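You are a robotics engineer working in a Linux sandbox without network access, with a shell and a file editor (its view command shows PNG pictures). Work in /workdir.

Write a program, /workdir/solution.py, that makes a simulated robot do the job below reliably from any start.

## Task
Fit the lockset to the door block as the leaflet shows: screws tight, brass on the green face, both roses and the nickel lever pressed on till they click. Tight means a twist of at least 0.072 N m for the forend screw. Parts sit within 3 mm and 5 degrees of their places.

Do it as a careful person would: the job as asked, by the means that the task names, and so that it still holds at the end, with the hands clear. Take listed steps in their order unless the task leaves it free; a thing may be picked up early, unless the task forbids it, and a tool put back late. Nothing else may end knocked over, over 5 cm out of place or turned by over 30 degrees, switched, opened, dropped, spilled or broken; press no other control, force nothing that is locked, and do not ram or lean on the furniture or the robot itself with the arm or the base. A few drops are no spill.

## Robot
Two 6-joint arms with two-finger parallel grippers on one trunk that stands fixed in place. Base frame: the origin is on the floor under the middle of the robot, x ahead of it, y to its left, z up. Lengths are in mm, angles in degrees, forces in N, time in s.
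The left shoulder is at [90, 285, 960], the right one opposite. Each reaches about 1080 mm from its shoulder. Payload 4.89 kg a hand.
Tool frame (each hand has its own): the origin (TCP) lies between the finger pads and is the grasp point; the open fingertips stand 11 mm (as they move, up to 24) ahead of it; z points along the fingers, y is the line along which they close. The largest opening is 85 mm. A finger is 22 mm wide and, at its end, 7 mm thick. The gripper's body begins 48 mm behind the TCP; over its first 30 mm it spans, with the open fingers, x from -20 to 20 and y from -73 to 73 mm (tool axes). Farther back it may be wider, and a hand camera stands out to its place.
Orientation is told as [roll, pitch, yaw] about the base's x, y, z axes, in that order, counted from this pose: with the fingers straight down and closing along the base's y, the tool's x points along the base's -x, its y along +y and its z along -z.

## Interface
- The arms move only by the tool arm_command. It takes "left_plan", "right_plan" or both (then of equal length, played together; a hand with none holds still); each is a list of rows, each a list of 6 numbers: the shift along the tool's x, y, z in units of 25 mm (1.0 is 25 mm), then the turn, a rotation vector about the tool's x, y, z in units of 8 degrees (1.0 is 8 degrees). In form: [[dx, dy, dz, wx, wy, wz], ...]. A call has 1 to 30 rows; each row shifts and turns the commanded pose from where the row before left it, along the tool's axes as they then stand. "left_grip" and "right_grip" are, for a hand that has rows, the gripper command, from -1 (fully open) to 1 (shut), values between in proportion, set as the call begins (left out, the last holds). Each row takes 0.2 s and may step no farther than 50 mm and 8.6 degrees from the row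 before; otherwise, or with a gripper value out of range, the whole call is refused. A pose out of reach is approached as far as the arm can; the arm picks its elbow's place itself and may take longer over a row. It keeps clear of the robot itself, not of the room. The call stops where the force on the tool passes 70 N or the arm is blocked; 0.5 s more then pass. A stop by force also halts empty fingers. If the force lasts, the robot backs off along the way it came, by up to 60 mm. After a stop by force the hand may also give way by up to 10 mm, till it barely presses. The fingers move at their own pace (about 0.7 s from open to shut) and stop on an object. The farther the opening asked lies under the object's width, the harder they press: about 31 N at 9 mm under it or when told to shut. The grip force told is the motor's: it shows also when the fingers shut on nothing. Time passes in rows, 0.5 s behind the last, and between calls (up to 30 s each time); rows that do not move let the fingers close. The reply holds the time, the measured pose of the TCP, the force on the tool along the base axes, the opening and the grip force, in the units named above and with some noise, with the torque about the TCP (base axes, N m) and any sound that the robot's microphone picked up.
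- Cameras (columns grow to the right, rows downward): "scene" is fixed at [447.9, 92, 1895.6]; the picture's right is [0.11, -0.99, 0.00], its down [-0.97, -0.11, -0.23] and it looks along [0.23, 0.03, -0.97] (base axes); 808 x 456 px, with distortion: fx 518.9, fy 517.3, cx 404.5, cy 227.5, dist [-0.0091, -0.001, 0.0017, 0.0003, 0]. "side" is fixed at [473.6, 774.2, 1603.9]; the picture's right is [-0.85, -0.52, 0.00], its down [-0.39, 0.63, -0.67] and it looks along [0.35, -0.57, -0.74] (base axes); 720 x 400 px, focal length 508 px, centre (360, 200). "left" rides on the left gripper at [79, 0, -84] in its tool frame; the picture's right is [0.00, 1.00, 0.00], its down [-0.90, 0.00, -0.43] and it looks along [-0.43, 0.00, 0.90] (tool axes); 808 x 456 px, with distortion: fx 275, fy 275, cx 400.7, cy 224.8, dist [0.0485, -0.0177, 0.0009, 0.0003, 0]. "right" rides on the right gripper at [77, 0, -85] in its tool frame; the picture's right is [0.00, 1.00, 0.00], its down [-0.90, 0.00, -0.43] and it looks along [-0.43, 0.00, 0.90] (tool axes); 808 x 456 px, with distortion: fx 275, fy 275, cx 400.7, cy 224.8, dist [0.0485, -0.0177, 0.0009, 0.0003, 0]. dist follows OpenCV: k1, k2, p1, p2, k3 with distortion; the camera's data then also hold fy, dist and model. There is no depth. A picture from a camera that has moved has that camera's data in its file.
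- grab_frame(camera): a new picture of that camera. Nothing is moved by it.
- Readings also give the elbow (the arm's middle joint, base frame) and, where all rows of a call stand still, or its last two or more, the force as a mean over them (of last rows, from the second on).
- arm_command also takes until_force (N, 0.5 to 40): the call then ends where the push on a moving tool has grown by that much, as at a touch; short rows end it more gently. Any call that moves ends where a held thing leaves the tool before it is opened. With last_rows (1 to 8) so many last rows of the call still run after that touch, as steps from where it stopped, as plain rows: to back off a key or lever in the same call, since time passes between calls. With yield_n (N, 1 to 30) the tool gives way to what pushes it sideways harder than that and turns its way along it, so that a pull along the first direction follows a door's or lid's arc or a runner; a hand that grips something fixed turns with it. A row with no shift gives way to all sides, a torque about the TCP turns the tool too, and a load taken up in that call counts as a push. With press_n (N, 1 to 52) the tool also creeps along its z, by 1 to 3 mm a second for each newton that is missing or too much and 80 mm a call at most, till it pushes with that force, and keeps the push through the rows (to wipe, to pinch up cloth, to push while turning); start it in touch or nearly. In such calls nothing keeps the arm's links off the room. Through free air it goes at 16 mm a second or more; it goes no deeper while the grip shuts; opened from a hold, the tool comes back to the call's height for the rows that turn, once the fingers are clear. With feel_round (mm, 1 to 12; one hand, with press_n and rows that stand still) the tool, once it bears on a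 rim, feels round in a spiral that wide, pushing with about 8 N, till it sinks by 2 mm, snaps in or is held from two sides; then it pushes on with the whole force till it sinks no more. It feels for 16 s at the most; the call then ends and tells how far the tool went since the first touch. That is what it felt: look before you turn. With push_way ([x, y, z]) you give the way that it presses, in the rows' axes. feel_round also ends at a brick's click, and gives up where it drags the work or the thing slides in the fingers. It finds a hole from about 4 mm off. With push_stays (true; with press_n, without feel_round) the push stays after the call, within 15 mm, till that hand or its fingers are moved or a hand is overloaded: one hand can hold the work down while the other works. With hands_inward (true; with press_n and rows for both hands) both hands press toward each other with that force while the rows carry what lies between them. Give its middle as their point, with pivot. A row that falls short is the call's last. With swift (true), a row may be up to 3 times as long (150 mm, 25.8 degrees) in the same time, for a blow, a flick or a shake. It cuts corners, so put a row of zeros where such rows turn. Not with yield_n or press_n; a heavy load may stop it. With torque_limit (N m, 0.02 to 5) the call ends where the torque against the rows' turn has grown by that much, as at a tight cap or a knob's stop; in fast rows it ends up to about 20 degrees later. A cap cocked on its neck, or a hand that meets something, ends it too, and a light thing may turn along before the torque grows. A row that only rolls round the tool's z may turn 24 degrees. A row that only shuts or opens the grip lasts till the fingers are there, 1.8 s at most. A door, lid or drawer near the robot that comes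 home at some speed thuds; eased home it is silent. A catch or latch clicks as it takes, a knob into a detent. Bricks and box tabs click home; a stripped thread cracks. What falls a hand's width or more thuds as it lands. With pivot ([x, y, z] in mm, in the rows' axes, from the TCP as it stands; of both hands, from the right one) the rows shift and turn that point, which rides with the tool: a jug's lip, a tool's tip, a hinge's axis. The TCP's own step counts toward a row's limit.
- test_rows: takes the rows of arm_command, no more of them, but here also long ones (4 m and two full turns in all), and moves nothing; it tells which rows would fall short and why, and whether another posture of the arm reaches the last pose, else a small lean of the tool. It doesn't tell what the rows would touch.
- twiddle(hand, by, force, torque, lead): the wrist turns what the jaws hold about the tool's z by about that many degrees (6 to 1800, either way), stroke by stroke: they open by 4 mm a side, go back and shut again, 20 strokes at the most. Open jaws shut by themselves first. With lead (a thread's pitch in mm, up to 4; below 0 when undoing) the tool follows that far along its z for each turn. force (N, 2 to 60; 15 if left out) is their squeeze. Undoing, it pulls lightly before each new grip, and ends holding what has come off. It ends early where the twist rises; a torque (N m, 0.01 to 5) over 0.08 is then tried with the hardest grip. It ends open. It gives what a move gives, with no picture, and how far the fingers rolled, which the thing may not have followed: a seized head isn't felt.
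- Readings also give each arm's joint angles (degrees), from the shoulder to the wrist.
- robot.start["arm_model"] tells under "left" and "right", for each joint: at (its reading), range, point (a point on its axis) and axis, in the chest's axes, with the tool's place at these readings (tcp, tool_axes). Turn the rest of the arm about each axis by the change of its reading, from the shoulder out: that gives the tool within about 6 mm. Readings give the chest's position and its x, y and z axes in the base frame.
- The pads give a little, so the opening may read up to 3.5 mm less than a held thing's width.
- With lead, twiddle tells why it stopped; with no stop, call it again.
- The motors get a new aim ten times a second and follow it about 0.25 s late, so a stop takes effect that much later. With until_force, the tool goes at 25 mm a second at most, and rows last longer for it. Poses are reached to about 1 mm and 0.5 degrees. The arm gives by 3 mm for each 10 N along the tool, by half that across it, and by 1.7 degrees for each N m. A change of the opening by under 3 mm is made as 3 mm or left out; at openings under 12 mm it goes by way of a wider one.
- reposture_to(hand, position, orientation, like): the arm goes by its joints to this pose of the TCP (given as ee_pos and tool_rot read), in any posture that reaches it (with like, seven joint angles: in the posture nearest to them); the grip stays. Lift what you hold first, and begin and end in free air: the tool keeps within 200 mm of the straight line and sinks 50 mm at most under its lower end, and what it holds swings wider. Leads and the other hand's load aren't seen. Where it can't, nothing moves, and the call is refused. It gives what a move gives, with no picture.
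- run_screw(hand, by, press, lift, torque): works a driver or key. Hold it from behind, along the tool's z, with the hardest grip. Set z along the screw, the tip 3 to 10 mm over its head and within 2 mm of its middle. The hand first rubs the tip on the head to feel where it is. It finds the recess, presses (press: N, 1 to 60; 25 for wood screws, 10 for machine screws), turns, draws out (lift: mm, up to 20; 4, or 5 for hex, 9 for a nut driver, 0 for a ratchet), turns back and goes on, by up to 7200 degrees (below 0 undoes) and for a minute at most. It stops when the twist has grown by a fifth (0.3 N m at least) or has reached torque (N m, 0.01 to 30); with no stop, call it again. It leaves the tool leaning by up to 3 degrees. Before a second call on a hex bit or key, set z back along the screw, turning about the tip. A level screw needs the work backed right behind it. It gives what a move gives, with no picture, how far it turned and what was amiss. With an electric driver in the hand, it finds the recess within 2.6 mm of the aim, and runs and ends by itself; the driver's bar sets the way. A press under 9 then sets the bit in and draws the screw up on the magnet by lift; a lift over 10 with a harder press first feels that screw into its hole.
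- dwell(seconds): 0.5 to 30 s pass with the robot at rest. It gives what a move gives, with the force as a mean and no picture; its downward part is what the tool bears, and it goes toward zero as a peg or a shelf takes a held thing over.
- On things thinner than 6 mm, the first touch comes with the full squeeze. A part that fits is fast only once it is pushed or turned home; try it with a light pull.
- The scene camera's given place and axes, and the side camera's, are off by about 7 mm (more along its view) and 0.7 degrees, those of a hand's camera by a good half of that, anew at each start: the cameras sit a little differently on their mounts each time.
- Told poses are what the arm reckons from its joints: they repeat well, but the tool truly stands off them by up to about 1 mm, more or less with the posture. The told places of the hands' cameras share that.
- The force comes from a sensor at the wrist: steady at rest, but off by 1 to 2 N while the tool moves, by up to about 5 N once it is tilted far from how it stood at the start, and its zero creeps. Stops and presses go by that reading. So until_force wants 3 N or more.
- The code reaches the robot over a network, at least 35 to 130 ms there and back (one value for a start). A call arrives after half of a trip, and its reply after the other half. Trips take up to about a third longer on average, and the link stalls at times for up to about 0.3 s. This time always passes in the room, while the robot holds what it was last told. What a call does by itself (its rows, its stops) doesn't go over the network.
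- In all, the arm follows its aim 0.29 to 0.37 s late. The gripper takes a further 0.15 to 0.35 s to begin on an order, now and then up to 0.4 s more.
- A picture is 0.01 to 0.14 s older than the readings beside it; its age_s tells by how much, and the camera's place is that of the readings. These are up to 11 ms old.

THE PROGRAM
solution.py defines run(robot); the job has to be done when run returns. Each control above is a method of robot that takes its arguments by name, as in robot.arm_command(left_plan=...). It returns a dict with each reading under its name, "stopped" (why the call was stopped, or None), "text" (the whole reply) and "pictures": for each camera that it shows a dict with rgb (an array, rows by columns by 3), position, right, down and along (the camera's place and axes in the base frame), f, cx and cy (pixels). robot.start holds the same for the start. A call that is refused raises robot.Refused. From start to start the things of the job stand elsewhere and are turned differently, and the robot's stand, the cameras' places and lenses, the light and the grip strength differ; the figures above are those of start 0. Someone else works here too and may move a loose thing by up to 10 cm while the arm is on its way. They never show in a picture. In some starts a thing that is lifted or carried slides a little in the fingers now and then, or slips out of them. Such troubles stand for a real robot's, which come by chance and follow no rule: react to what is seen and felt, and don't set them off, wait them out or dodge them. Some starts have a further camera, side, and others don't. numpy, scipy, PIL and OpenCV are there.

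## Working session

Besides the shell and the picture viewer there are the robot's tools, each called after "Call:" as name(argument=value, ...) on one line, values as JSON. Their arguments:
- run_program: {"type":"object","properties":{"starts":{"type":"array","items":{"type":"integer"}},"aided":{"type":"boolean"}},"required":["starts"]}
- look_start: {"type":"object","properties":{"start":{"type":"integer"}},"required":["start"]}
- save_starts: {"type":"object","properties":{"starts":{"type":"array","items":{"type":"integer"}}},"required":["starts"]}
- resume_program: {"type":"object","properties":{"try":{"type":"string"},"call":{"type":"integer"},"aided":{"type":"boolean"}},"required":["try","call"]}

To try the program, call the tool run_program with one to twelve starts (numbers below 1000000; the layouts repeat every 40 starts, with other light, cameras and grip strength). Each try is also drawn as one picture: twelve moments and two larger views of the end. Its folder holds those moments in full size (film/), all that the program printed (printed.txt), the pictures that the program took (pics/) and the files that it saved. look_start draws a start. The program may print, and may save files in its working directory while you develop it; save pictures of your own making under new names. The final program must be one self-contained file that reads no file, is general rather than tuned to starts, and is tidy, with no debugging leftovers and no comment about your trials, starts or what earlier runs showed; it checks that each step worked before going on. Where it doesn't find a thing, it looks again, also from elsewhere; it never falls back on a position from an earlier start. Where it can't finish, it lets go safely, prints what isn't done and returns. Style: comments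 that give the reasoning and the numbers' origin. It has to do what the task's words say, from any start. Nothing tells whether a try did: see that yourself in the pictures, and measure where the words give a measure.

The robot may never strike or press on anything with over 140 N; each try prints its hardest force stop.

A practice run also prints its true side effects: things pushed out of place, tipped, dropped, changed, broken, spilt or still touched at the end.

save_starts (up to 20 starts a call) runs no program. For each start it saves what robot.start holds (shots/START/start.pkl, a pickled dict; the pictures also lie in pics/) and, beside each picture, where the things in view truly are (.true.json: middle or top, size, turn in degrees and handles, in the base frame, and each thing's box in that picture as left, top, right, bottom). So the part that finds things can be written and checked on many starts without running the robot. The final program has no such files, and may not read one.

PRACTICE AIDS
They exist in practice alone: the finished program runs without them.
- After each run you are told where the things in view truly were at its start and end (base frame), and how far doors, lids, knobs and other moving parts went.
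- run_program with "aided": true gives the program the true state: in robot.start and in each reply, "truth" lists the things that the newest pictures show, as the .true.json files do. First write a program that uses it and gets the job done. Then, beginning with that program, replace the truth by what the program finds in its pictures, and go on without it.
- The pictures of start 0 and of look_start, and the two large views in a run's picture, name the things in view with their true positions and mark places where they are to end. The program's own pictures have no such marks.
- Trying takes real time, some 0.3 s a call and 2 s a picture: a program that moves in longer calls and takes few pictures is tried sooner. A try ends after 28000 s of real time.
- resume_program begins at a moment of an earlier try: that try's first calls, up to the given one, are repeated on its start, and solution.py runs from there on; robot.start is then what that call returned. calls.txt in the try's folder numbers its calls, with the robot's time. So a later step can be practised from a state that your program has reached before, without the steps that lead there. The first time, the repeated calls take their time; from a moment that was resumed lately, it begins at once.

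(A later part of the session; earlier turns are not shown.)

```bash
cd /workdir; cat src/p3_vision.py
```

```text
# ---------------------------------------------------------------------------
# Seeing.  Polished metal takes any colour from its surroundings, so things are
# known by their outlines: first roughly, in pictures redrawn as seen from
# straight above, then exactly, by laying the solids' edges on the picture's.
# ---------------------------------------------------------------------------

FAINT = 1.0   # an edge this steep (Lab units a pixel; about three times the grain) counts half


class Picture:
    """A hand camera's picture, freed of distortion, and what of the robot stands in it."""

    def __init__(self, hand, shot, robot_solids):
        self.hand, self.robot_solids = hand, robot_solids
        self.told = self.pose = frame(shot["position"], shot["along"], shot["right"])
        self.lens = np.array([[shot["f"], 0, shot["cx"]], [0, shot.get("fy", shot["f"]), shot["cy"]], [0, 0, 1]])
        self.size = np.array(shot["rgb"].shape[1::-1])
        maps = cv2.initUndistortRectifyMap(self.lens, np.array(shot.get("dist", [0.0] * 5)), None, self.lens,
                                           tuple(self.size), cv2.CV_32FC1)
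        rgb = cv2.remap(shot["rgb"], *maps, cv2.INTER_CUBIC, borderMode=cv2.BORDER_REPLICATE)
        self.lab = cv2.GaussianBlur(cv2.cvtColor(np.float32(rgb / 255), cv2.COLOR_RGB2Lab), (0, 0), 0.6)
        self.glare = min(5 * float((rgb.min(2) > 248).mean()), 1.0)  # 1 where a fifth of it is plain white

    def project(self, points):
        """Pixels of points in the base frame, and whether they fall well inside the picture."""
        local = carry(inv(self.pose), points)
        pixels = (local @ self.lens.T)[:, :2] / np.maximum(local[:, 2:], 1.0)
        return pixels, (local[:, 2] > 20) & (pixels > 12).all(1) & (pixels < self.size - 12).all(1)

    def sample(self, pixels):
        """The Lab colours at a table of pixels."""
        return cv2.remap(self.lab, np.float32(pixels), None, cv2.INTER_LINEAR, borderMode=cv2.BORDER_REPLICATE)

    def lines(self, shape, pose, others):
        """Points, some 4 pixels apart, on those lines of a shape that are in sight; and their directions."""
        eye = self.pose[:3, 3]
        spacing = 2 ** (round(2 * math.log2(np.linalg.norm(pose[:3, 3] - eye) / 70)) / 2)
        points, ways = visible(shape, pose, eye, spacing)
        keep = self.project(points)[1]
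        keep[keep] = ~hidden(points[keep], eye, others + self.robot_solids)
        return points[keep], ways[keep]

    def uncovered(self, solids):
        """A mask of the pixels that show neither the robot nor these solids."""
        mask = np.zeros(self.size[::-1], np.float32)
        mask[8:-8, 12:-12] = 1
        for solid in self.robot_solids + solids:
            local = carry(inv(self.pose), outline(solid, self.pose[:3, 3], 8.0, ends=True)[0])
            local = local[local[:, 2] > 15]
            if len(local) > 2:
                hull = cv2.convexHull(np.int32((local @ self.lens.T)[:, :2] / local[:, 2:]))
                cv2.fillConvexPoly(mask, hull, 0)
        return cv2.erode(mask, np.ones((5, 5)))


@functools.cache
def section(width, length, corner, spacing, ends):
    """Points round a rounded rectangle, and the outline's direction there."""
    def shares(stretch):
        count = max(round(stretch / spacing), 2 * (stretch > 0))
        return np.linspace(0, 1, count + 1) if ends else (np.arange(count) + 0.5) / max(count, 1)

    centres = CORNERS * (np.array([width, length]) / 2 - corner)
    points, angles = [], []
    for k in range(4):
        here, there = centres[k], centres[(k + 1) % 4]
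        bend, side = shares(corner * math.pi / 2), shares(np.linalg.norm(there - here))
        points += [np.tile(here, (len(bend), 1)), here + side[:, None] * (there - here)]
        angles += [k + bend, np.full(len(side), k + 1)]
    angles = np.concatenate(angles) * math.pi / 2
    out = np.c_[np.cos(angles), np.sin(angles)]
    return np.concatenate(points) + corner * out, np.c_[-out[:, 1], out[:, 0]]


def outline(solid, eye, spacing, ends=False):
    """Points on a solid's edges, and where its sides turn away from the eye; and the lines' directions."""
    width, length, height = solid.size
    ring, ways = section(width, length, solid.corner, spacing, ends)
    levels = {-height / 2, height / 2}
    points = [np.c_[ring, np.full(len(ring), z)] for z in levels]
    ways = [np.c_[ways, np.zeros(len(ring))]] * len(levels)
    count, eye = round(height / spacing), carry(inv(solid.pose), eye)[:2]
    for signs in CORNERS if count else []:
        centre = signs * (solid.size[:2] / 2 - solid.corner)
        places, distance = [centre], np.linalg.norm(eye - centre)
        if solid.corner:
            angles = (math.atan2(*(eye - centre)[::-1])
                      + np.array([-1, 1]) * math.acos(solid.corner / max(distance, solid.corner)))
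            places = [centre + solid.corner * out for out in np.c_[np.cos(angles), np.sin(angles)]
                      if (out * signs > 0).all()]
        for place in places:
            points.append(np.c_[np.tile(place, (count, 1)), ((np.arange(count) + 0.5) / count - 0.5) * height])
            ways.append(np.tile(Z, (count, 1)))
    return carry(solid.pose, np.concatenate(points)), np.concatenate(ways) @ solid.pose[:3, :3].T


def hidden(points, eye, solids):
    """Which points the solids hide from the eye.  Each solid is taken as a prism of 16 sides."""
    angles = np.arange(16) * math.pi / 8
    normals = np.r_[np.c_[np.cos(angles), np.sin(angles), np.zeros(16)], [Z, -Z]]
    out = np.zeros(len(points), bool)
    rays = unit(points - eye)
    for solid in solids:
        to, radius = solid.pose[:3, 3] - eye, np.linalg.norm(solid.size) / 2
        toward = rays @ to > (math.sqrt(to @ to - radius ** 2) if to @ to >= radius ** 2 else -math.inf)
        near = np.flatnonzero(~out & toward)   # only the rays through the ball round the solid need be tested
        if len(near):
            limits = np.abs(normals) @ (solid.size / 2 - solid.corner * (X + Y)) - 0.12
            limits[:16] += 0.98 * solid.corner
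            back = inv(solid.pose)
            a, b = carry(back, points[near]) @ normals.T - limits, carry(back, eye) @ normals.T - limits
            crossing = a / np.where(a == b, 1e-9, a - b)
            enter = np.where(a > 0, np.where(b > 0, 2, crossing), 0).max(1)
            out[near] = enter < np.where(b > 0, crossing, 1).min(1, where=a <= 0, initial=1)
    return out


def visible(shape, pose, eye, spacing):
    """Points on those lines of a shape that it does not hide itself, and their directions."""
    solids = shape.at(pose)
    lines = [(*outline(s, eye, spacing), 0 * Z) for s in solids]
    for mark in (m.at(pose) for m in shape.marks):
        if unit(eye - mark.pose[:3, 3]) @ mark.pose[:3, 2] > 0.25:
            lines.append((*outline(mark, eye, spacing), 4 * mark.pose[:3, 2]))  # it may lie in a recess
    keep = ~hidden(np.concatenate([points + lift for points, _, lift in lines]), eye, solids)
    return [np.concatenate([line[k] for line in lines])[keep] for k in (0, 1)]


class Edges:
    """The edges that pictures show across the lines of a shape at a supposed pose."""

    def __init__(self, shape, pose, pictures, others, axes, spread, most):
        """A step of the pose is counted in these axes, in units of spread.

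        Edges are sought as far off as such steps reach, but most pixels at the most.
        """
        offsets = np.arange(-most - 1, most + 2.0)
        slopes, steepness = [], []
        for picture in pictures:
            points, ways = picture.lines(shape, pose, others)
            if not len(points):
                continue
            pixels = picture.project(points)[0]
            along = unit(picture.project(points + 0.1 * ways)[0] - pixels)
            across = np.c_[-along[:, 1], along[:, 0]]
            colours = np.mean([picture.sample((pixels + k * along)[:, None] + offsets[:, None] * across[:, None])
                               for k in (-1.2, 0, 1.2)], 0)
            steepness.append(np.linalg.norm(np.gradient(colours, axis=1), axis=2))
            local = carry(inv(picture.pose), points)
            pull = np.c_[across, -(across * local[:, :2]).sum(1) / local[:, 2]] * picture.lens[0, 0] / local[:, 2:]
            pull = pull @ picture.pose[:3, :3].T @ axes[:3, :3]
            slopes.append(np.c_[pull, np.cross(carry(inv(axes), points), pull) * math.pi / 180] * spread)
        self.slopes = np.concatenate(slopes or [np.zeros((0, 6))])   # pixels across the line for each step
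        steepness = np.concatenate(steepness or [np.zeros((0, len(offsets)))])
        before, peak, after = steepness[:, :-2], steepness[:, 1:-1], steepness[:, 2:]
        self.strength = np.where((peak > before) & (peak >= after), peak ** 2 / (peak ** 2 + FAINT ** 2), 0)
        self.at = offsets[1:-1] + np.clip((before - after) / 2 / np.minimum(before + after - 2 * peak, -1e-6), -1, 1)

    def nearness(self, step, blur):
        off = self.at - (self.slopes @ step)[:, None]
        return self.strength * np.exp(-0.5 * (off / blur) ** 2), off

    def best_step(self, so_far, scale):
        """The step that lays the most lines on edges: drawn by lot, ever nearer round the best ones."""
        rng, most = np.random.default_rng(0), self.at.shape[1] // 2
        some = rng.permutation(len(self.at))[:500]
        steps = np.r_[np.zeros((1, 6)), rng.normal(0, scale, (1500, 6))]
        reach = np.median(np.linalg.norm(self.slopes, axis=1)) * scale
        for share in (0.3, 0.15, 0.07, 0.03):
            blur = max(reach * share * 0.7, 0.8)
            table = np.zeros((len(some), 2 * most + 3), np.float32)
            for k in range(-math.ceil(2 * blur), math.ceil(2 * blur) + 1):
                moved = cv2.warpAffine(np.float32(self.strength[some]), np.float32([[1, 0, k + 1], [0, 1, 0]]),
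                                       table.shape[::-1])
                np.maximum(table, moved * math.exp(-0.5 * (k / blur) ** 2), out=table)
            columns = np.clip(np.rint(steps @ self.slopes[some].T).astype(int) + most + 1, 0, 2 * most + 2)
            worth = (table[np.arange(len(some)), columns].mean(1) * min(len(self.at), 150) / 2
                     - 0.5 * ((so_far + steps) ** 2).sum(1))
            best = steps[np.argsort(-worth)[:20]]
            steps = np.r_[best, np.repeat(best, 30, 0) + rng.normal(0, scale * share, (600, 6))]
        return best[0]

    def settle(self, so_far, step):
        """Least squares from a good step on.  Returns the step, and how firmly the edges hold it."""
        for blur in (1.5, 1.2, 1.0, 0.8, 0.8, 0.8):
            weights, off = self.nearness(step, blur)
            weights /= weights.sum(1, keepdims=True) + 0.25
            firmness = self.slopes.T * weights.sum(1) @ self.slopes
            step = step + np.linalg.solve(firmness + np.eye(6), self.slopes.T @ (weights * off).sum(1) - so_far - step)
        return step, firmness


Fit = collections.namedtuple("Fit", "pose share count doubt")


def fit(shape, pose, pictures, spread, others=(), axes=None):
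    """Lay a shape's lines on the pictures' edges.

    spread tells how far it may be from pose: along and about the given axes, or else its own.
    The result tells the share of its lines' points that lie on an edge, their count, and
    the covariance that is left.
    """
    axes = pose if axes is None else axes
    spread, total, start = np.array(spread, float), np.zeros(6), inv(axes) @ pose
    for scale, most in ((1.0, 30), (0.3, 10), (0, 5)):
        edges = Edges(shape, pose, pictures, list(others), axes @ shift(total[:3] * spread[:3]), spread, most)
        if len(edges.at) < 8:
            return Fit(pose, 0.0, 0, np.diag(spread ** 2))
        step, firmness = edges.settle(total, edges.best_step(total, scale) if scale else np.zeros(6))
        total += step
        pose = axes @ pose_of(total * spread) @ start
    return Fit(pose, edges.nearness(step, 1.0)[0].max(1).mean(), len(edges.at),
               np.linalg.inv(firmness + np.eye(6)) * np.outer(spread, spread))


def sharpness(height, squared_distance):
    """What a view of a level surface is worth: a near and steep one the most."""
    return (height ** 2 / squared_distance) ** 1.5 * np.minimum(400 ** 2 / squared_distance, 2)


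class Overhead:
    """Pictures redrawn as seen from straight above, and blended, for a patch of the table."""

    def __init__(self, pictures, corner, size, others, cell=2.0):
        """The patch begins at the pose corner and spans size along that pose's x and y."""
        self.views = [(picture, picture.uncovered(list(others))) for picture in pictures]
        self.corner, self.cell, self.cells = corner, cell, tuple(int(length / cell) for length in size)

    def blend(self, height, measure):
        """The mean of measure(colours) over the pictures, for the plane this high above the table."""
        plane = self.corner @ shift(0, 0, height)
        total, weights = 0, 0.01
        for picture, uncovered in self.views:
            local = inv(picture.pose) @ plane
            warp = picture.lens @ local[:3, [0, 1, 3]] * [self.cell, self.cell, 1]
            colours, free = (cv2.warpPerspective(layer, warp, self.cells, flags=cv2.INTER_LINEAR | cv2.WARP_INVERSE_MAP)
                             for layer in (picture.lab, uncovered))
            x, y = np.meshgrid(*[np.arange(count, dtype=np.float32) for count in self.cells], sparse=True)
            eye = np.float32(inv(local)[:3, 3])
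            squared = (x * self.cell - eye[0]) ** 2 + (y * self.cell - eye[1]) ** 2 + eye[2] ** 2
            ahead = warp[2, 0] * x + warp[2, 1] * y + warp[2, 2] > 0
            weight = (free > 0.99) * ahead * sharpness(eye[2], squared) * (1 - 0.9 * picture.glare)
            total, weights = total + measure(colours) * weight[..., None], weights + weight
        return np.float32(total / weights[..., None])

    @staticmethod
    def grain(colours):
        """How plainly each pixel lies on an edge, as a vector at twice the edge's angle."""
        colours = cv2.GaussianBlur(colours, (0, 0), 0.7)
        x, y = (cv2.Sobel(colours, -1, *order, scale=1 / 8) for order in ((1, 0), (0, 1)))
        xx, yy, xy = (cv2.transform(a * b, np.ones((1, 3))) for a, b in ((x, x), (y, y), (x, y)))
        return np.dstack([yy - xx, -2 * xy]) / (xx + yy + (1.5 * FAINT) ** 2)[..., None]

    def peaks(self, worth, count):
        """Rows and columns of the highest separate peaks."""
        rows, columns = np.nonzero((worth == maximum_filter(worth, round(24 / self.cell))) & (worth > 0))
        best = np.argsort(-worth[rows, columns])[:count]
        return zip(rows[best], columns[best])

    def search(self, shape, rest, count, yaws=(0, 360)):
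        """The likeliest poses of a shape that lies on the table as in rest, but anywhere and turned anyhow."""
        middle = carry(rest, shape.middle) * (X + Y)
        rest = shift(-middle) @ rest
        points, ways = visible(shape, rest, 1e5 * Z, 4.0)
        keep = np.random.default_rng(0).permutation(np.flatnonzero(np.abs(ways[:, 2]) < 0.7))
        layers = np.rint(points[keep, 2] / 16)
        keep = keep[[(layers == layer).mean() > 0.12 for layer in layers]][:64]
        points, angles = points[keep], np.arctan2(ways[keep, 1], ways[keep, 0])
        layers, radius = np.rint(points[:, 2] / 16), np.linalg.norm(points[:, :2], axis=1).max()
        stride = 1 + round(radius / 120)   # a large thing may be sought in larger steps
        cell, answers = self.cell * stride, {}
        rim = math.ceil(radius / cell) + 1
        for layer in set(layers):
            grain = self.blend(points[layers == layer, 2].mean(), self.grain)
            answers[layer] = [np.pad(cv2.dilate(np.maximum(grain @ np.float32([math.cos(a), math.sin(a)]), 0),
                                                np.ones((2 * stride + 1,) * 2))[::stride, ::stride], rim)
                              for a in np.arange(8) * math.pi / 4]
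        height, width = grain[::stride, ::stride].shape[:2]
        best, best_yaw = np.zeros((2, height, width), np.float32)
        turns = len(shape.twins) if abs(rest[2, 2]) > 0.9 else 1
        for yaw in np.arange(*yaws, min(100 * cell / radius, 15) * turns) / turns:
            offsets = np.rint(carry(turn(Z, yaw), points)[:, :2] / cell).astype(int) + rim
            bins = np.rint((angles + math.radians(yaw)) * 8 / math.pi).astype(int) % 8
            worth = np.zeros_like(best)
            for layer, k, (column, row) in zip(layers, bins, offsets):
                worth += answers[layer][k][row:row + height, column:column + width]
            best_yaw[worth > best] = yaw
            np.maximum(best, worth, out=best)
        return [self.corner @ shift(column * cell, row * cell, 0) @ turn(Z, best_yaw[row, column]) @ rest
                for row, column in self.peaks(best, count)]


def yellowness(shape, pose, pictures, others):
    """How much yellower than the table round it a thing is, where it shows most: glare hides brass."""
    points = carry(pose, shape.balls[:, :3])
    around = points.mean(0) + np.random.default_rng(0).uniform(-70, 70, (80, 3)) * (X + Y)
    values = [0.0]
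    for picture in pictures:
        seen = picture.project(points)[1] & ~hidden(points, picture.pose[:3, 3], others + picture.robot_solids)
        if seen.mean() > 0.6:
            inside, outside = (picture.sample(picture.project(p)[0][None])[0, :, 2] for p in (points[seen], around))
            values.append(np.percentile(inside, 70) - np.percentile(outside, 35))
    return max(values)


def of_colour(brass, shape, pose, pictures, others):
    """Whether a thing is brass, or is not, as it should be.  Nickel's yellowness is under 7, that of brass over 18."""
    return brass is None or brass == (yellowness(shape, pose, best_views(shape, pose, pictures, others), others) > 12)


def in_sight(shape, pose, picture, others):
    """How much of a thing a picture shows."""
    points = carry(pose, shape.balls[::1 + len(shape.balls) // 40, :3])
    return (picture.project(points)[1] & ~hidden(points, picture.pose[:3, 3], others + picture.robot_solids)).mean()


def best_views(shape, pose, pictures, others, count=4):
    """The pictures that show a thing largest and least hidden."""
    worth = [in_sight(shape, pose, p, others) ** 2 * (1 - 0.6 * p.glare)
             / np.linalg.norm(carry(pose, shape.middle) - p.pose[:3, 3]) for p in pictures]
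    return [pictures[k] for k in np.argsort(worth)[::-1][:count] if worth[k] > 0.3 * max(worth)]


def fit_lying(shape, pose, pictures, others, off=4.0):
    """Fit a thing that lies on the table, up to about off millimetres from pose."""
    yaw = 0.01 if len(shape.twins) > 2 and abs(pose[2, 2]) > 0.99 else min(70 * off / shape.radius, 15)
    return fit(shape, pose, best_views(shape, pose, pictures, others), (off, off, 0.7, 0.4, 0.4, yaw),
               others, shift(carry(pose, shape.middle)))


def fit_free(shape, pose, pictures, others):
    """Fit a thing that may lean anyhow, a few millimetres and degrees from pose."""
    return fit(shape, pose, pictures, [2.5] * 3 + [min(150 / shape.radius, 6)] * 3,
               others, shift(carry(pose, shape.middle)))


def calibrate(pictures, door):
    """The door's pose, and how each hand's camera really sits, from many views of the door.

    A camera is off its told place by some 4 mm and half a degree, and the hand
    itself by up to 1 mm in each posture.
    """
    sights = []
    for picture in pictures:
        seen = fit(DOOR, door, [picture], (6, 6, 6, 0.8, 0.8, 1.2))
        if seen.share > 0.55 and seen.count > 250:
            weight = inv(np.linalg.cholesky(4 * seen.doubt + np.diag([0.4] * 3 + [0.06] * 3) ** 2))
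            sights.append((picture, inv(picture.pose) @ seen.pose, weight))

    def unpack(x):
        return door @ shift(x[:3]) @ turn(Z, x[3]), dict(zip(HANDS, (pose_of(x[4:10]), pose_of(x[10:]))))

    def misfit(x):
        pose, mounts = unpack(x)
        return np.concatenate([weight @ step_of(inv(pose) @ picture.told @ mounts[picture.hand] @ seen)
                               for picture, seen, weight in sights]
                              + [x[4:] / (([5] * 3 + [0.5] * 3) * 2), [(pose[2, 3] - TABLE - DOOR_HEIGHT) / 0.5]])

    door, mounts = unpack(least_squares(misfit, np.zeros(16), loss="soft_l1", f_scale=1.5).x)
    for picture in pictures:
        picture.pose = picture.told @ mounts[picture.hand]
    return door, mounts


def candidates(shape, rests, pictures, others, patch, brass=None, yaws=(0, 360)):
    """The places on a patch (a corner and a size) where a thing may lie, the likeliest first."""
    overhead = Overhead(pictures, *patch, others, 1.5 if shape is SCREW else 2.0)
    solid, found = Solids(others), []
    for rest in rests:
        poses = overhead.search(shape, rest, 6, yaws)
        if len(shape.twins) == 1 and yaws == (0, 360):
            # From above, one end may be taken for the other.
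            middles = [carry(pose, shape.middle) for pose in poses[:3]]
            poses += [shift(middle) @ turn(Z, 180) @ shift(-middle) @ pose for middle, pose in zip(middles, poses)]
        for pose in poses:
            seen = fit_lying(shape, pose, pictures, others, 4.0)
            # A large thing was sought in larger steps, and may have settled beside its place.
            if shape.radius > 125 and seen.share > 0.25:
                seen = max([seen] + [fit_lying(shape, seen.pose @ shift(*off, 0), pictures, others, 6.0)
                                     for off in 8 * CORNERS], key=lambda seen: seen.share)
            points = carry(seen.pose, shape.balls[:, :3])
            in_the_open = solid.distance(points).min() > 0 and hidden(points, points[0] + 2000 * Z, others).mean() < 0.3
            if seen.share > 0.3 and in_the_open and of_colour(brass, shape, seen.pose, pictures, others):
                found.append(seen)
    return sorted(found, key=lambda seen: -seen.share)


class Strays:
    """The edges in some pictures that nothing known accounts for: among them, a thing that has fallen is sought."""

    def __init__(self, pictures, plain, busy):
        """plain are the shapes and poses of things that it may lie on; busy are solids to be masked altogether."""
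        self.pictures, self.maps, self.sums = pictures, [], []
        self.others = busy + [s for shape, pose in plain for s in shape.at(pose)]
        for picture in pictures:
            grain = Overhead.grain(picture.lab)
            angle, strength = np.arctan2(grain[..., 1], grain[..., 0]) / 2, np.linalg.norm(grain, axis=2)
            steep = 150 * FAINT * np.sqrt(strength / (1.001 - strength))
            edges = cv2.Canny(np.int16(-steep * np.sin(angle)), np.int16(steep * np.cos(angle)),
                              130, 220, L2gradient=True) > 0
            free = np.uint8(picture.uncovered(busy))
            for shape, pose in plain:
                for pixel in picture.project(picture.lines(shape, pose, busy)[0])[0]:
                    cv2.circle(free, np.int32(pixel.round()), 3, 0, -1)
            edges &= free > 0
            self.sums.append(cv2.integral(np.uint8(edges)))
            # For eight directions of a line: how far off the nearest such edge is, in quarters of a pixel.
            self.maps.append(np.array([cv2.convertScaleAbs(cv2.distanceTransform(np.uint8(
                ~edges | (np.cos(2 * angle - k * math.pi / 4) < 0.75)), cv2.DIST_L2, 3), alpha=4) for k in range(8)]))

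    def heaps(self, spots, odds, radius, count):
        """Those of these spots, well apart, round which the pictures show the most stray edge, weighed by odds."""
        total, weights = 0, 0.1
        for picture, sums in zip(self.pictures, self.sums):
            pixels, seen = picture.project(spots)
            seen[seen] = ~hidden(spots[seen], picture.pose[:3, 3], self.others + picture.robot_solids)
            depth = np.maximum(carry(inv(picture.pose), spots)[:, 2], 20)
            reach = radius * picture.lens[0, 0] / depth
            (x0, y0), (x1, y1) = (np.clip(pixels + side * reach[:, None], 0, picture.size).astype(int).T
                                  for side in (-1, 1))
            weight = seen * np.minimum(300 / depth, 1) ** 2
            total = total + weight * np.sqrt((sums[y1, x1] - sums[y0, x1] - sums[y1, x0] + sums[y0, x0]) / reach)
            weights = weights + weight
        plenty, heaps = odds * total / weights, []
        for _ in range(count):
            heaps.append(spots[plenty.argmax()])
            plenty[np.linalg.norm(spots - heaps[-1], axis=1) < 1.4 * radius] = 0
        return heaps

    def worth(self, shape, poses, pictures, blur):
        """How much of its lines a shape has within about blur millimetres of stray edges, at each of these poses."""
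        ways, points, alongs, lengths = outlooks(shape)
        total = 0
        for picture in pictures:
            distances, local = self.maps[self.pictures.index(picture)], np.float32(inv(picture.pose) @ poses)
            middles, turns = carry(local, shape.middle[None])[:, 0], np.swapaxes(local[:, :3, :3], 1, 2)
            k = (np.float32((turns @ -middles[..., None])[..., 0]) @ ways.T).argmax(1)
            at, along = points[k] @ turns + local[:, None, :3, 3], alongs[k] @ turns
            depth = np.maximum(at[..., 2], 20)
            x, y = at[..., 0] / depth, at[..., 1] / depth
            bins = np.rint(np.arctan2(along[..., 1] - y * along[..., 2],
                                      along[..., 0] - x * along[..., 2]) * (8 / math.pi))
            f, centre = picture.lens[0, 0], picture.lens[:2, 2] + 0.5
            off = distances[bins.astype(int) % 8, np.clip(y * f + centre[1], 0, picture.size[1] - 1).astype(int),
                            np.clip(x * f + centre[0], 0, picture.size[0] - 1).astype(int)]
            total = total + np.maximum(1 - off / (4 + 4 * blur * f / depth), 0).mean(1) * lengths[k]
        return total

    def search(self, shape, spot):
        """The best fit of a shape that lies turned anyhow, with its middle near a spot.

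        Poses are drawn by lot, and the best ones are varied ever less.  Once, they are also
        turned about the axes of their solids, in case only one of these lies right.
        """
        rng, balls = np.random.default_rng(0), shape.balls[::1 + len(shape.balls) // 30]
        count, blur, centred = 25000, shape.radius / 6, shift(-shape.middle)
        pictures = best_views(shape, shift(spot) @ centred, self.pictures, self.others, 3)
        poses = poses_at(spot + rng.normal(0, shape.radius, (count, 3)) * (0.3, 0.3, 0.15),
                         Rotation.random(count, random_state=rng))[:, None] @ centred
        flips = np.array([s.pose @ turn(X, over) @ turn(Z, roll) @ inv(s.pose)
                          for s in shape.solids for over in (0, 180) for roll in range(0, 360, 15)])
        for keep in (300, 150, 40, 150, 60, 30, 15, 8):
            every = poses.reshape(-1, 4, 4)
            sunk = np.maximum(TABLE - (carry(every, balls[:, :3])[..., 2] - balls[:, 3]).min(1), 0)
            worth = (self.worth(shape, every, pictures, blur) * np.exp(-(sunk / blur) ** 2 / 8)).reshape(len(poses), -1)
            best = np.argsort(-worth.max(1))[:keep]
            poses = poses[best, worth.argmax(1)[best], None]
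            if keep == 40:
                poses = (poses @ flips).reshape(-1, 1, 4, 4)
            else:
                blur = max(0.75 * blur, 1.5)
                steps = rng.normal(0, 0.55 * blur, (40, 6)) * np.repeat([1, 1.5 / shape.radius], 3)
                steps[0] = 0
                poses = poses @ inv(centred) @ poses_at(steps[:, :3], Rotation.from_rotvec(steps[:, 3:])) @ centred
        return max((fit_free(shape, pose, pictures, self.others) for pose in poses[:6, 0]),
                   key=lambda seen: seen.share * min(seen.count, 60))


@functools.cache
def outlooks(shape):
    """For many ways to look at a shape: 40 points on the lines in sight, their directions, and the lines' weight."""
    ways = unit(np.random.default_rng(0).normal(size=(250, 3)))
    points, alongs, lengths = [], [], []
    for way in ways:
        at, along = visible(shape, np.eye(4), shape.middle + 350 * way, shape.radius / 25)
        length = np.cumsum(np.linalg.norm(np.cross(along, way), axis=1))
        some = np.searchsorted(length, (np.arange(40) + 0.5) / 40 * length[-1])
        points.append(at[some])
        alongs.append(along[some])
        lengths.append(length[-1])
    return np.float32(ways), np.float32(points), np.float32(alongs), np.sqrt(np.divide(lengths, max(lengths)))
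```

```bash
cd /workdir; cat src/p4_motion.py src/p1_arm.py; cat src/dev.py
```

```text
# ---------------------------------------------------------------------------
# Moving without touching anything.
# ---------------------------------------------------------------------------

# The trunk and the beam that bears the arms, and the table as an endless slab.
FIXED = [bar((0, 0, 0), (0, 0, 1050), 400), box((-150, 180), (-500, 500), (700, 900)),
         box((250, 3000), (-3000, 3000), (0, TABLE))]
JOINT_COST = np.array([1.6, 1.6, 1.2, 0.8, 0.8, 0.5])  # about how far a degree moves things


def arm_balls(hand, joints, tool_balls):
    """Centres (for each row of joints) and radii of the balls of an arm and its hand."""
    points, tool = forward(hand, joints)
    return (np.concatenate([LINK_WEIGHTS @ points, carry(tool, tool_balls[:, :3])], 1),
            np.r_[LINK_RADII + 8, tool_balls[:, 3]])


class Space:
    """What one arm, with these balls riding on its tool, has to keep clear of."""

    def __init__(self, hand, tool_balls, solids, other=None):
        self.hand, self.tool_balls, self.solids, self.other = hand, tool_balls, Solids(solids), other

    def clearance(self, joints, grasping=False):
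        """The narrowest gap for each row of joint angles; negative where it touches.

        In a grasp the fingers are placed far more exactly than the rest, so their gaps
        then count several times over, and those of the links less than half.
        """
        centres, radii = arm_balls(self.hand, joints, self.tool_balls)
        first = 7  # the upper arm stays far from everything but the other arm
        gaps = self.solids.distance(centres[:, first:]) - radii[first:]
        riding = len(LINK_RADII)
        if grasping:
            links, fingers, _ = np.split(gaps, [riding - first, riding - first + FINGER_BALLS], axis=1)
            links[links > 0] *= 0.4
            fingers *= 10
        gap = gaps.min(1)
        own = np.linalg.norm(centres[:, riding:, None] - centres[:, None, 2:LONG_LINKS:2], axis=-1)
        gap = np.minimum(gap, (own - radii[riding:, None] - radii[2:LONG_LINKS:2]).min((1, 2)) + 10)
        if self.other is not None:
            between = cdist(centres.reshape(-1, 3), self.other[:, :3]) - self.other[:, 3]
            gap = np.minimum(gap, (between.min(1).reshape(len(centres), -1) - radii).min(1))
        return gap

    def route(self, start, goal, known, rng, over=None):
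        """Joint angles to pass through from start to goal, or None.

        The shortest way through a cloud of postures, the known ones among them, is sought,
        and its legs are only tested when they come up.  The berth narrows toward the two
        ends as far as these themselves are hemmed in.  If over is a box, the tool stays
        in it, or as near to it as at the ends.
        """
        ends = np.array([start, goal])
        end_gap, end_tool = self.clearance(ends), forward(self.hand, ends)[1]
        over = over and Solids([over])

        def free(joints, berth):
            places = forward(self.hand, joints)[1][:, :3, 3]
            away = cdist(places, end_tool[:, :3, 3])
            clear = self.clearance(joints) >= np.minimum(berth, (end_gap - 1.5 + berth / 120 * away).min(1))
            return clear & (not over or over.distance(places) < max(0, *over.distance(end_tool[:, :3, 3]) + 10))

        def leg_free(a, b, berth):
            count = math.ceil(np.abs((b - a) * JOINT_COST).max() * 9 / berth) + 2
            return free(np.linspace(a, b, count), berth).all()

        if leg_free(start, goal, 18):
            return ends
        lifted = joints_for(self.hand, np.array([
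            shift(-inward, 0, up) @ tool @ shift(0, 0, -back) for tool in end_tool
            for up, back, inward in ((0, 50, 0), (0, 110, 0), (60, 0, 0), (60, 50, 20), (130, 0, 30),
                                     (130, 60, 60), (220, 40, 120), (60, 120, 100))]))
        # The rounds without a random spread find the way back out of a narrow place, which a crowd would hide.
        for spread, berth in ((12, 18), (30, 18), (0, 10), (16, 10), (24, 10), (0, 5)):
            nodes = np.r_[known, lifted]
            if spread:
                between = start + rng.uniform(-0.1, 1.1, (150, 6)) * (goal - start) + rng.normal(0, spread, (150, 6))
                by_the_ends = np.repeat(ends, 30, 0) + rng.normal(0, spread / 2, (60, 6))
                nodes = np.r_[nodes, between - [0, 10, 0, 0, 0, 0], by_the_ends]
            nodes = nodes[leeway(nodes) > 0]
            nodes = np.r_[ends, nodes[free(nodes, berth)]]
            cost = cdist(nodes * JOINT_COST, nodes * JOINT_COST) + 3
            tested = set()
            for _ in range(400):
                length, before = dijkstra(cost, indices=0, return_predecessors=True)
                if not np.isfinite(length[1]):
                    break
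                path = [1]
                while path[0]:
                    path.insert(0, before[path[0]])
                for a, b in zip(path, path[1:]):
                    if (a, b) not in tested and not leg_free(nodes[a], nodes[b], berth):
                        cost[a, b] = cost[b, a] = 0
                        break
                    tested.add((a, b))
                else:
                    return nodes[path]
        return None


class Arms:
    """The robot's controls, in poses."""

    def __init__(self, robot):
        self.robot, self.now = robot, robot.start
        self.snaps = 0    # how many fits have been heard to snap, less those that have popped apart

    def call(self, control, **arguments):
        try:
            reply = getattr(self.robot, control)(**arguments)
        except self.robot.Refused as refusal:
            raise Trouble(f"the robot refused {control}: {refusal}") from refusal
        self.now = {**self.now, **reply}
        heard = str(reply.get("heard"))
        self.snaps += ("snap" in heard or "click" in heard) - ("pop" in heard)
        return reply

    def tool(self, hand):
        pose = shift(self.now[hand + "_ee_pos"])
        pose[:3, :3] = Rotation.from_euler("xyz", self.now[hand + "_tool_rot"], degrees=True).as_matrix() @ TOOL_DOWN
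        return pose

    def joints(self, hand):
        return np.delete(np.array(self.now[hand + "_joint angles"], float), 2)

    def opening(self, hand):
        return self.now[hand + "_opening"]

    def play(self, hand, poses, opening=None, still=1, start=None, **options):
        """Send the tool through these poses, one row each.  Returns why it stopped, or None.

        Rows count from the commanded pose: start tells that pose where a load holds the tool off it.
        """
        poses = [self.tool(hand) if start is None else start, *poses]
        rows = [(step_of(inv(a) @ b) / [25, 25, 25, 8, 8, 8]).tolist() for a, b in zip(poses, poses[1:])]
        rows += [[0.0] * 6] * still
        if opening is not None:
            options[hand + "_grip"] = float(np.clip(1 - 2 * opening / 85, -1, 1))
        for first in range(0, len(rows), 30):
            reply = self.call("arm_command", **{hand + "_plan": rows[first:first + 30]}, **options)
            if reply["stopped"] or "out of reach" in reply["text"]:
                return reply["stopped"] or "out of reach"
        return None

    def grip(self, hand, opening):
        self.play(hand, [], opening)
        return self.opening(hand)

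    def straight(self, hand, pose, step=20.0, **options):
        distance, angle = apart(self.tool(hand), pose)
        count = max(1, math.ceil(distance / step), math.ceil(angle / 6))
        return self.play(hand, line(self.tool(hand), pose, count), **options)

    def settle(self, hand, pose, point=None, **options):
        """Go to a pose as exactly as can be.  Returns why the hand stopped, or None.

        The tool stands on a grid of about 1.1 mm and half a degree.  So a small error is
        only corrected in part, lest it hop to and fro; and what is left, square to the
        z axis of the pose point (in the tool's axes), is taken out there by a slight turn.
        """
        stopped = self.straight(hand, pose, 5.0, still=2, **options)
        for _ in range(3):
            if not stopped and apart(self.tool(hand), pose)[0] > 0.8:
                stopped = self.play(hand, line(self.tool(hand), pose, 5)[2:3], still=2, **options)
        for _ in range(2 * (point is not None)):
            error = carry(inv(self.tool(hand) @ point), (pose @ point)[:3, 3])[:2]
            if not stopped and np.linalg.norm(error) > 0.25:
                swing = np.cross(point[:3, 3], point[:3, :2].T) * math.pi / 180
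                degrees = swing.T @ np.linalg.solve(swing @ swing.T + 0.02 * np.eye(2), error)
                stopped = self.play(hand, [self.tool(hand) @ pose_of(np.r_[0 * Z, degrees])], still=2, **options)
        return stopped

    def press(self, hand, way, force, rows=8, **options):
        """Press along a way, given in the base frame."""
        push_way = (way @ self.tool(hand)[:3, :3]).tolist()
        return self.play(hand, [], still=rows, press_n=force, push_way=push_way, **options)

    def follow(self, hand, path, opening=None):
        """Go through these joint angles, in rows as long as the robot takes them.

        The arm follows late, and would cut the corners if it did not pause at each.
        """
        poses = []
        start = joints_for(hand, self.tool(hand))
        for a, b in zip([start, *path[1:-1]], path[1:]):
            count = max(1, math.ceil(np.abs(b - a).max() / 8))
            while True:
                leg = forward(hand, np.linspace(a, b, count + 1))[1]
                steps = np.array([apart(p, q) for p, q in zip(leg, leg[1:])])
                excess = (steps / [45, 8]).max()
                if excess <= 1:
                    break
                count = math.ceil(count * excess)
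            poses += [*leg[1:], leg[-1], leg[-1]]
        return self.play(hand, poses, opening, still=0)


# ---------------------------------------------------------------------------
# The arms.  The lengths and ranges are those of robot.start["arm_model"]; the
# left arm is the mirror image of the right one.
# ---------------------------------------------------------------------------

ARM_BASE = np.array([60.0, -420.0, 960.0])
UPPER_ARM, FOREARM, WRIST_OUT, WRIST_ON, TOOL_LENGTH = 425.0, 392.0, 134.0, 100.0, 242.0
# The shoulder's ranges are cut to the space before the robot, and the fifth
# joint's so that the wrist keeps to one posture, well off its singularities.
JOINT_RANGE = np.array([[-75, 100], [-60, 112], [10, 160], [-63, 270], [12, 164], [-172, 172]], float)
TOOL_AT_ZERO = np.array([[-1.0, 0, 0], [0, 0, 1], [0, 1, 0]])
MIRROR = np.diag([1.0, -1, 1, 1])
TOOL_DOWN = np.diag([-1.0, 1, -1])


def spin(axis, radians):
    """Rotation matrices about one of the base's axes, for an array of angles."""
    i, j = (axis + 1) % 3, (axis + 2) % 3
    out = np.zeros(np.shape(radians) + (3, 3))
    out[..., axis, axis] = 1
    out[..., i, i] = out[..., j, j] = np.cos(radians)
    out[..., j, i] = np.sin(radians)
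    out[..., i, j] = -np.sin(radians)
    return out


def forward(hand, joints):
    """For rows of joint angles: the arm's seven corner points, and the tool's pose."""
    q = np.radians(np.atleast_2d(joints))
    axes = spin(2, q[:, 0])
    across = axes[:, :, 1]
    axes = axes @ spin(1, q[:, 1])
    elbow = ARM_BASE + UPPER_ARM * axes[:, :, 2]
    axes = axes @ spin(1, q[:, 2])
    wrist = elbow + FOREARM * axes[:, :, 2]
    axes = axes @ spin(1, -q[:, 3])
    last = wrist + WRIST_OUT * across + WRIST_ON * axes[:, :, 0]
    axes = axes @ spin(0, -q[:, 4])
    tool = np.tile(np.eye(4), (len(q), 1, 1))
    tool[:, :3, 3] = last + TOOL_LENGTH * axes[:, :, 1]
    tool[:, :3, :3] = axes @ spin(1, q[:, 5]) @ TOOL_AT_ZERO
    points = np.stack([ARM_BASE + 138 * across, elbow + 138 * across, elbow + 7 * across,
                       wrist + 7 * across, wrist + WRIST_OUT * across, last, tool[:, :3, 3]], 1)
    if hand == "left":
        return points * [1, -1, 1], MIRROR @ tool @ MIRROR
    return points, tool


def joints_for(hand, tool):
    """The joint angles for one or many tool poses; NaN where the arm is too short."""
    if hand == "left":
        tool = MIRROR @ tool @ MIRROR
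    last = tool[..., :3, 3] - TOOL_LENGTH * tool[..., :3, 2] - ARM_BASE
    with np.errstate(invalid="ignore"):
        radial = np.sqrt(last[..., 0] ** 2 + last[..., 1] ** 2 - WRIST_OUT ** 2)
        q1 = np.arctan2(last[..., 1], last[..., 0]) - np.arctan2(WRIST_OUT, radial)
        m = spin(2, -q1) @ tool[..., :3, :3] @ TOOL_AT_ZERO.T
        q5 = np.arccos(np.clip(m[..., 1, 1], -1, 1))
        pitch = np.arctan2(-m[..., 0, 1], -m[..., 2, 1])
        q6 = np.arctan2(-m[..., 1, 0], m[..., 1, 2])
        out, up = radial - WRIST_ON * np.cos(pitch), last[..., 2] + WRIST_ON * np.sin(pitch)
        q3 = np.arccos((out ** 2 + up ** 2 - UPPER_ARM ** 2 - FOREARM ** 2) / (2 * UPPER_ARM * FOREARM))
        q2 = np.arctan2(out, up) - np.arctan2(FOREARM * np.sin(q3), UPPER_ARM + FOREARM * np.cos(q3))
    joints = np.degrees(np.stack([q1, q2, q3, q2 + q3 - pitch, q5, q6], -1))
    joints[..., 3] = (joints[..., 3] + 76) % 360 - 76
    return joints


def leeway(joints):
    """Degrees left to the nearest end of a joint's range; negative out of reach."""
    room = np.minimum(joints - JOINT_RANGE[:, 0], JOINT_RANGE[:, 1] - joints).min(-1)
    return np.nan_to_num(room, nan=-99.0)


def link_balls():
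    """Balls along the links, as weights of the corner points, and their radii, which were measured in pictures."""
    weights, radii = [], []
    for a, b, first, last, count, radius in (
            (0, 1, 0.15, 1.0, 7, 56), (2, 1, 0.1, 1.25, 3, 62), (2, 3, 0.12, 0.9, 8, 58), (2, 3, 1.03, 1.03, 1, 58),
            (3, 4, 0.2, 0.7, 3, 44), (4, 5, -0.25, 0.75, 4, 44), (5, 6, -0.1, 0.2, 4, 41)):
        for share in np.linspace(first, last, count):
            weights.append(np.eye(7)[a] * (1 - share) + np.eye(7)[b] * share)
            radii.append(radius)
    return np.array(weights), np.array(radii, float)


LINK_WEIGHTS, LINK_RADII = link_balls()
LONG_LINKS = 18  # so many of these balls make up the upper arm, the elbow and the forearm
FINGER_BALLS = 18  # so many of a hand's balls make up the two fingers' ends


def fingertip(opening):
    """How far the fingertips stand ahead of the TCP: they swing on links 57 mm long."""
    return 24.1 - 57 + math.sqrt(57 ** 2 - (opening / 2 - 6) ** 2)


def hand_balls(opening):
    """The gripper with its camera as balls (x, y, z, radius), in the tool's axes.

    Each radius includes the berth that this piece is to be given: next to none
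    at the fingertips, more farther back, where an error of angle counts.
    """
    tip, half = fingertip(opening), opening / 2
    finger = [(x, half + 3.5, tip - 3.5, 3.5) for x in (-7.5, 0, 7.5)]
    finger += [(x, half + 6.5, tip - back, 7) for x in (-4.5, 4.5) for back in (12, 22, 32)]
    finger += [(x, half + out, tip - 45, 11) for x in (-5, 5) for out in (10, 22)]
    outer = 52 + 0.14 * opening
    finger += [(0, (half + 22 + outer) / 2, (tip - 113) / 2, 19), (0, outer - 4, -74, 22)]
    balls = [(x, side * y, z, r) for x, y, z, r in finger for side in (-1, 1)]
    balls += [(0, y, -68, 24) for y in (-22, 0, 22)] + [(0, y, -98, 38) for y in (-20, 20)]
    balls += [(0, 0, -130, 47), (0, 0, -162, 48), (-40, 0, -104, 30), (55, 0, -108, 22), (88, 0, -98, 29)]
    return np.array(balls, float)


def hand_solids(opening):
    """What of the gripper can stand in a camera's line of sight."""
    tip, half = fingertip(opening), opening / 2
    solids = [box((-22, 22), (-66, 66), (-100, -46)), bar((0, 0, -260), (0, 0, -95), 80)]
    for side in (0, 180):
        solids += [s.at(turn(Z, side)) for s in (
            box((-11.5, 11.5), (half - 0.3, half + 8), (tip - 38, tip + 0.5)),
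            box((-11.5, 11.5), (half + 6, half + 14), (tip - 38, tip - 5)),
            box((-16, 16), (half, half + 36), (-50, tip - 36)))]
    return solids


def arm_solids(hand, joints, tool, opening):
    """What of an arm can stand in a camera's line of sight."""
    points = forward(hand, joints)[0][0]
    links = [bar(points[a], points[b], diameter) for a, b, diameter in (
        (0, 1, 115), (1, 2, 125), (2, 3, 90), (3, 4, 95), (4, 5, 95))]
    return links + [s.at(tool) for s in hand_solids(opening)]

# ---- DEV ----
import pickle,time,traceback
np.set_printoptions(precision=1,suppress=True,linewidth=250)
CEN={'brass lever':(45.5,0,-15.5),'nickel lever':(45.5,0,27.75),'thumbturn cylinder':(0,0,-9),'mortise lock':(0,0,-30.3),'forend screw':(0,0,-12),'brass rose':(0,0,5),'nickel rose':(0,0,5),'leaflet':(96,0,0),'tool block':(42,0,159),'slotted block':(0,0,22),'drilled block':(0,0,9)}
GRIP=[]; LOG=open('log.txt','w'); DEPTH=[0]; B=[None]
def log(*a): print(f"{B[0].calls:4d} {B[0].now['time']:6.0f}",' '*DEPTH[0]+' '.join(str(x) for x in a),file=LOG,flush=True)
def short(x):
    if isinstance(x,Part): return x.name
    if isinstance(x,np.ndarray) and x.shape==(4,4): return str(x[:3,3])
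    if isinstance(x,Grasp): return f'G(w{x.width:.0f} z{x.pose[:3,2].round(2).tolist()} f{int(x.fits)})'
    if isinstance(x,Fit): return f'Fit({x.pose[:3,3]} {x.share:.2f} n{x.count})'
    if isinstance(x,(float,np.floating)): return f'{x:.1f}'
    if isinstance(x,Picture): return f'pic{x.n}{x.hand[0]}'
    if isinstance(x,(list,tuple)): return '['+' '.join(short(y) for y in x[:4])+']'
    if isinstance(x,np.ndarray) and x.size>6: return 'arr'
    return str(x)
_fit=fit; FITS=[]
def fit(shape,pose,pictures,spread,others=(),axes=None):
    f=_fit(shape,pose,pictures,spread,others,axes); FITS.append((f,pose,shape,pictures,spread,list(others),axes)); del FITS[:-2]; return f
class Dev(Fitter):
    calls=0; npic=0
    def __init__(s,robot):
        B[0]=s; s.truths={}; s.shots=[]; s.cases=[]; super().__init__(robot)
    def call(s,control,**a):
        s.calls+=1
        try: r=super().call(control,**a)
        except Trouble as e:
            h=a.get('hand') or ('left' if 'left_plan' in a else 'right'); log('!! SLIP?',h,s.tool(h)[:3,3],'door',carry(inv(s.door),s.tool(h)[:3,3]),s.now.get('stopped'),s.now.get('heard'),[l[:40] for l in s.now['text'].split('\n') if 'row' in l],len(a.get(h+'_plan',[]))); raise
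        finally:
            for t in s.now.get('truth',[]) if control=='grab_frame' else []:
                L=s.truths.setdefault(t['name'],[])
                if t['name']!='forend screw': L.clear()
                L[:]=[t]+[u for u in L if np.linalg.norm(np.subtract(t['centre'],u['centre']))>3]
        if control!='grab_frame':
            keys=('time','left_','right_','chest','left j','right j','pictures','truth')
            ex=' | '.join(l for l in r['text'].split('\n') if not l.startswith(keys))
            ex=ex.replace('the force on the tool changed by as much as was asked; the commanded pose now lies on the row\'s line, as far along as the tool got','TOUCH')
            h=a.get('hand') or ('left' if 'left_plan' in a else 'right')
            GRIP.append(r[h+'_grip_force'])
            if ex.strip() or 'press_n' in a: log('*',h[0],s.tool(h)[:3,3],'F',r[h+'_contact_force'],'T',r[h+'_ft_torque'][2],'op',s.opening(h),ex[:330])
        return r
    def snap(s,h):
        p=super().snap(h); p.n=s.npic; s.npic+=1
        shot=dict(s.now['pictures'][h]); shot['rgb']=cv2.imencode('.png',shot['rgb'])[1]
        s.shots.append((h,shot,[(x.pose,x.size,x.corner) for x in p.robot_solids])); return p
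    def err(s,part,pose):
        n='forend screw' if part.shape is SCREW else part.name; m='electric cross screwdriver' if n=='tool block' else n
        if pose is None or n not in CEN or not s.truths.get(m): return ''
        c=carry(pose,CEN[n]); return 'E'+str(min((c-t['centre'] for t in s.truths[m]),key=np.linalg.norm))
    def state(s):
        return dict(door=s.door,mounts=s.mounts,lenses=s.lenses,glare=s.glare,unknown=s.unknown,parts=[(p.pose,p.fitted,p.fast,p.lost_at) for p in s.parts+s.furniture])
    def dump(s): pickle.dump(dict(shots=s.shots,cases=s.cases,state=s.state(),truths=s.truths),open('dump.pkl','wb'))
def wrap(name):
    f=getattr(Fitter,name)
    def g(s,*a,**k):
        part=next((x for x in a if isinstance(x,Part)),None); quiet=name in ('twist','remeasure','stayed','gauge','register','refit','push','ratchet','feel_head','chain','seek','grip')
        if name=='fit_part' and not any(s.held(h) for h in HANDS): pickle.dump(s.state(),open(f'state{s.calls}.pkl','wb'))
        if not quiet: log('>',name,*[short(x) for x in a])
        DEPTH[0]+=1
        try: r=f(s,*a,**k)
        except Trouble as e: log('!',name,e); raise
        finally: DEPTH[0]-=1
        if name in ('gauge','register','refit','inspect'):
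            F,pose,shape,pics,spread,others,axes=FITS[-1] if FITS else (None,)*7
            if F is not None: s.cases.append(dict(kind=name,part=part.name,pose=pose,fit=F.pose,share=F.share,pics=[(p.n,p.pose) for p in pics],spread=spread,axes=axes,others=[(x.pose,x.size,x.corner) for x in others],shape=([(x.pose,x.size,x.corner) for x in shape.solids],[(x.pose,x.size,x.corner) for x in shape.marks])))
            c=f'c{len(s.cases)-1}'
            if name=='refit': log('refit',part.name,c,short(a[1]),short(r),s.err(part,r.pose))
            elif name=='register': log('reg',c,short(a[0]),f'{F.share:.2f} n{F.count}',step_of(inv(axes)@r@axes))
            elif name=='gauge': log('gauge',c,short(a[1]),f'{F.share:.2f} n{F.count} step',step_of(inv(pose)@F.pose),'rel',step_of(inv(min(s.homes(part),key=lambda H:apart(H,F.pose)[1]))@F.pose),s.err(part,F.pose))
            else: log('inspect',c,short(r),f'{F.share:.2f} n{F.count}',s.err(part,part.pose),[t['centre'] for t in s.truths.get(part.name,[])])
        elif name=='seek': log('seek',part.name,len(a[1]),short(part.pose),s.err(part,part.pose))
        elif name=='remeasure': log('remeasure',short(a[1]),short(a[2]),short(r),'tilt',short(np.degrees(np.arccos(np.clip(r.pose[2,2],-1,1)))),s.err(part,r.pose))
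        elif name=='ratchet':
            T=s.robot.grab_frame(camera=a[0]).get('truth',[]); s.calls+=1; log(name,*a[2:5],'=',r,'n',len(s.lows),'hops',s.hops,'lean %.1f door %.2f low %.2f..%.2f fxy %.1f'%(s.lean,DOORZ[0],min(s.lows,default=9),max(s.lows[-8:],default=9),max(s.fxy[-8:],default=0)),'g',max(GRIP[-6:]),[t['yaw'] for t in T if 'forend screw' in t['name'] and np.linalg.norm(np.subtract(t['centre'],a[1][4,:3,3]))<60])
        elif name=='twist': log('twist',short(r),f'{FITS[-1][0].share:.2f} n{FITS[-1][0].count}',[t['centre'] for t in s.truths.get(part.name,[])])
        elif name=='feel_head': log(name,'%.2f'%r,'top %.2f'%(r+a[1][4,2,3]-fingertip(0)))
        elif name=='chain': log('chain',short(r[0]),''.join(x[0][0] for x in r[1] or []))
        elif quiet: log(name,*[short(x) for x in a],'=',short(r))
        return r
    setattr(Dev,name,g)
_settle=Fitter.settle
def settle(s,h,pose,point=None,**o):
    r=_settle(s,h,pose,point,**o); log('settle',step_of(inv(pose@(np.eye(4) if point is None else point))@s.tool(h)@(np.eye(4) if point is None else point)),r); return r
Dev.settle=settle
for n in 'survey seek remeasure stayed find refit register gauge inspect take put lay_down hand_over aim push insert press_on press_home ratchet feel_head tighten twist fasten slide clear_way make_room fit_part chain grip'.split(): wrap(n)
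_fd=Fitter.feel_door; DOORZ=[None]
def feel_door(s,h,stroke):
    r=_fd(s,h,stroke); DOORZ[0]=r; s.lows=[]; s.hops=0; s.fz=[]; s.fxy=[]; s.lean=np.degrees(np.arccos(min(-stroke[0,2,2],1))); return r
Dev.feel_door=feel_door
_play=Fitter.play; HOV=[0]
def play(s,h,poses,*a,**k):
    r=_play(s,h,poses,*a,**k); F=s.now[h+'_contact_force']
    if k.get('start') is not None or HOV[0]:
        kind='hop' if HOV[0] else 'ret' if 'until_force' in k else 'stroke'; s.hops+=HOV[0]; low=lowest(s.tool(h))-DOORZ[0]
        if kind=='stroke': s.lows.append(low); s.fxy.append(np.hypot(*F[:2]))
        log('grip c',kind,'low %.2f'%low,(s.tool(h)-poses[-1])[:2,3],F,s.now[h+'_ft_torque'][2],s.opening(h))
    return r
Dev.play=play
_hover=Fitter.hover
def hover(s,*a):
    HOV[0]=1
    try: _hover(s,*a)
    finally: HOV[0]=0
Dev.hover=hover
_cand=candidates
def candidates(shape,*a,**k):
    r=_cand(shape,*a,**k); log('cand',[f'{f.share:.2f}@{carry(f.pose,shape.middle)[:2].round()}' for f in r[:4]]); return r
STATE=None; CALL0=0
def run(robot):
    b=Dev(robot) if STATE is None else None; t=time.process_time()
    try:
        if STATE is not None:
            st=pickle.loads(STATE); robot.start.setdefault('pictures',{}); b=Dev(robot); b.calls+=CALL0
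            for p,v in zip(b.parts+b.furniture,st.pop('parts')): p.pose,p.fitted,p.fast,p.lost_at=v
            st.pop('block_was',0); b.__dict__.update(st); b.survey=lambda:None; fp=b.fit_part; done=[p for p in b.parts if p.fitted and p.fast]
            b.fit_part=lambda p: None if p in done else fp(p)
        left=b.work(); print('LEFT',left,'time',b.now['time'],'calls',b.calls,'pics',b.npic,'cpu',round(time.process_time()-t))
        if b.truths:
            b.call('grab_frame',camera='scene'); bad=[]
            for p in b.parts:
                e=b.err(p,b.door@p.home); v=np.array([float(x) for x in e[2:-1].split()]) if e else np.ones(3)*99
                if np.linalg.norm(v)>2.6: bad.append(p.name+e)
            import resource; print('OFF',bad,'grip',max(GRIP,default=0),'MB',resource.getrusage(0).ru_maxrss//1024)
    except Exception: print(traceback.format_exc())
    b.dump()
```

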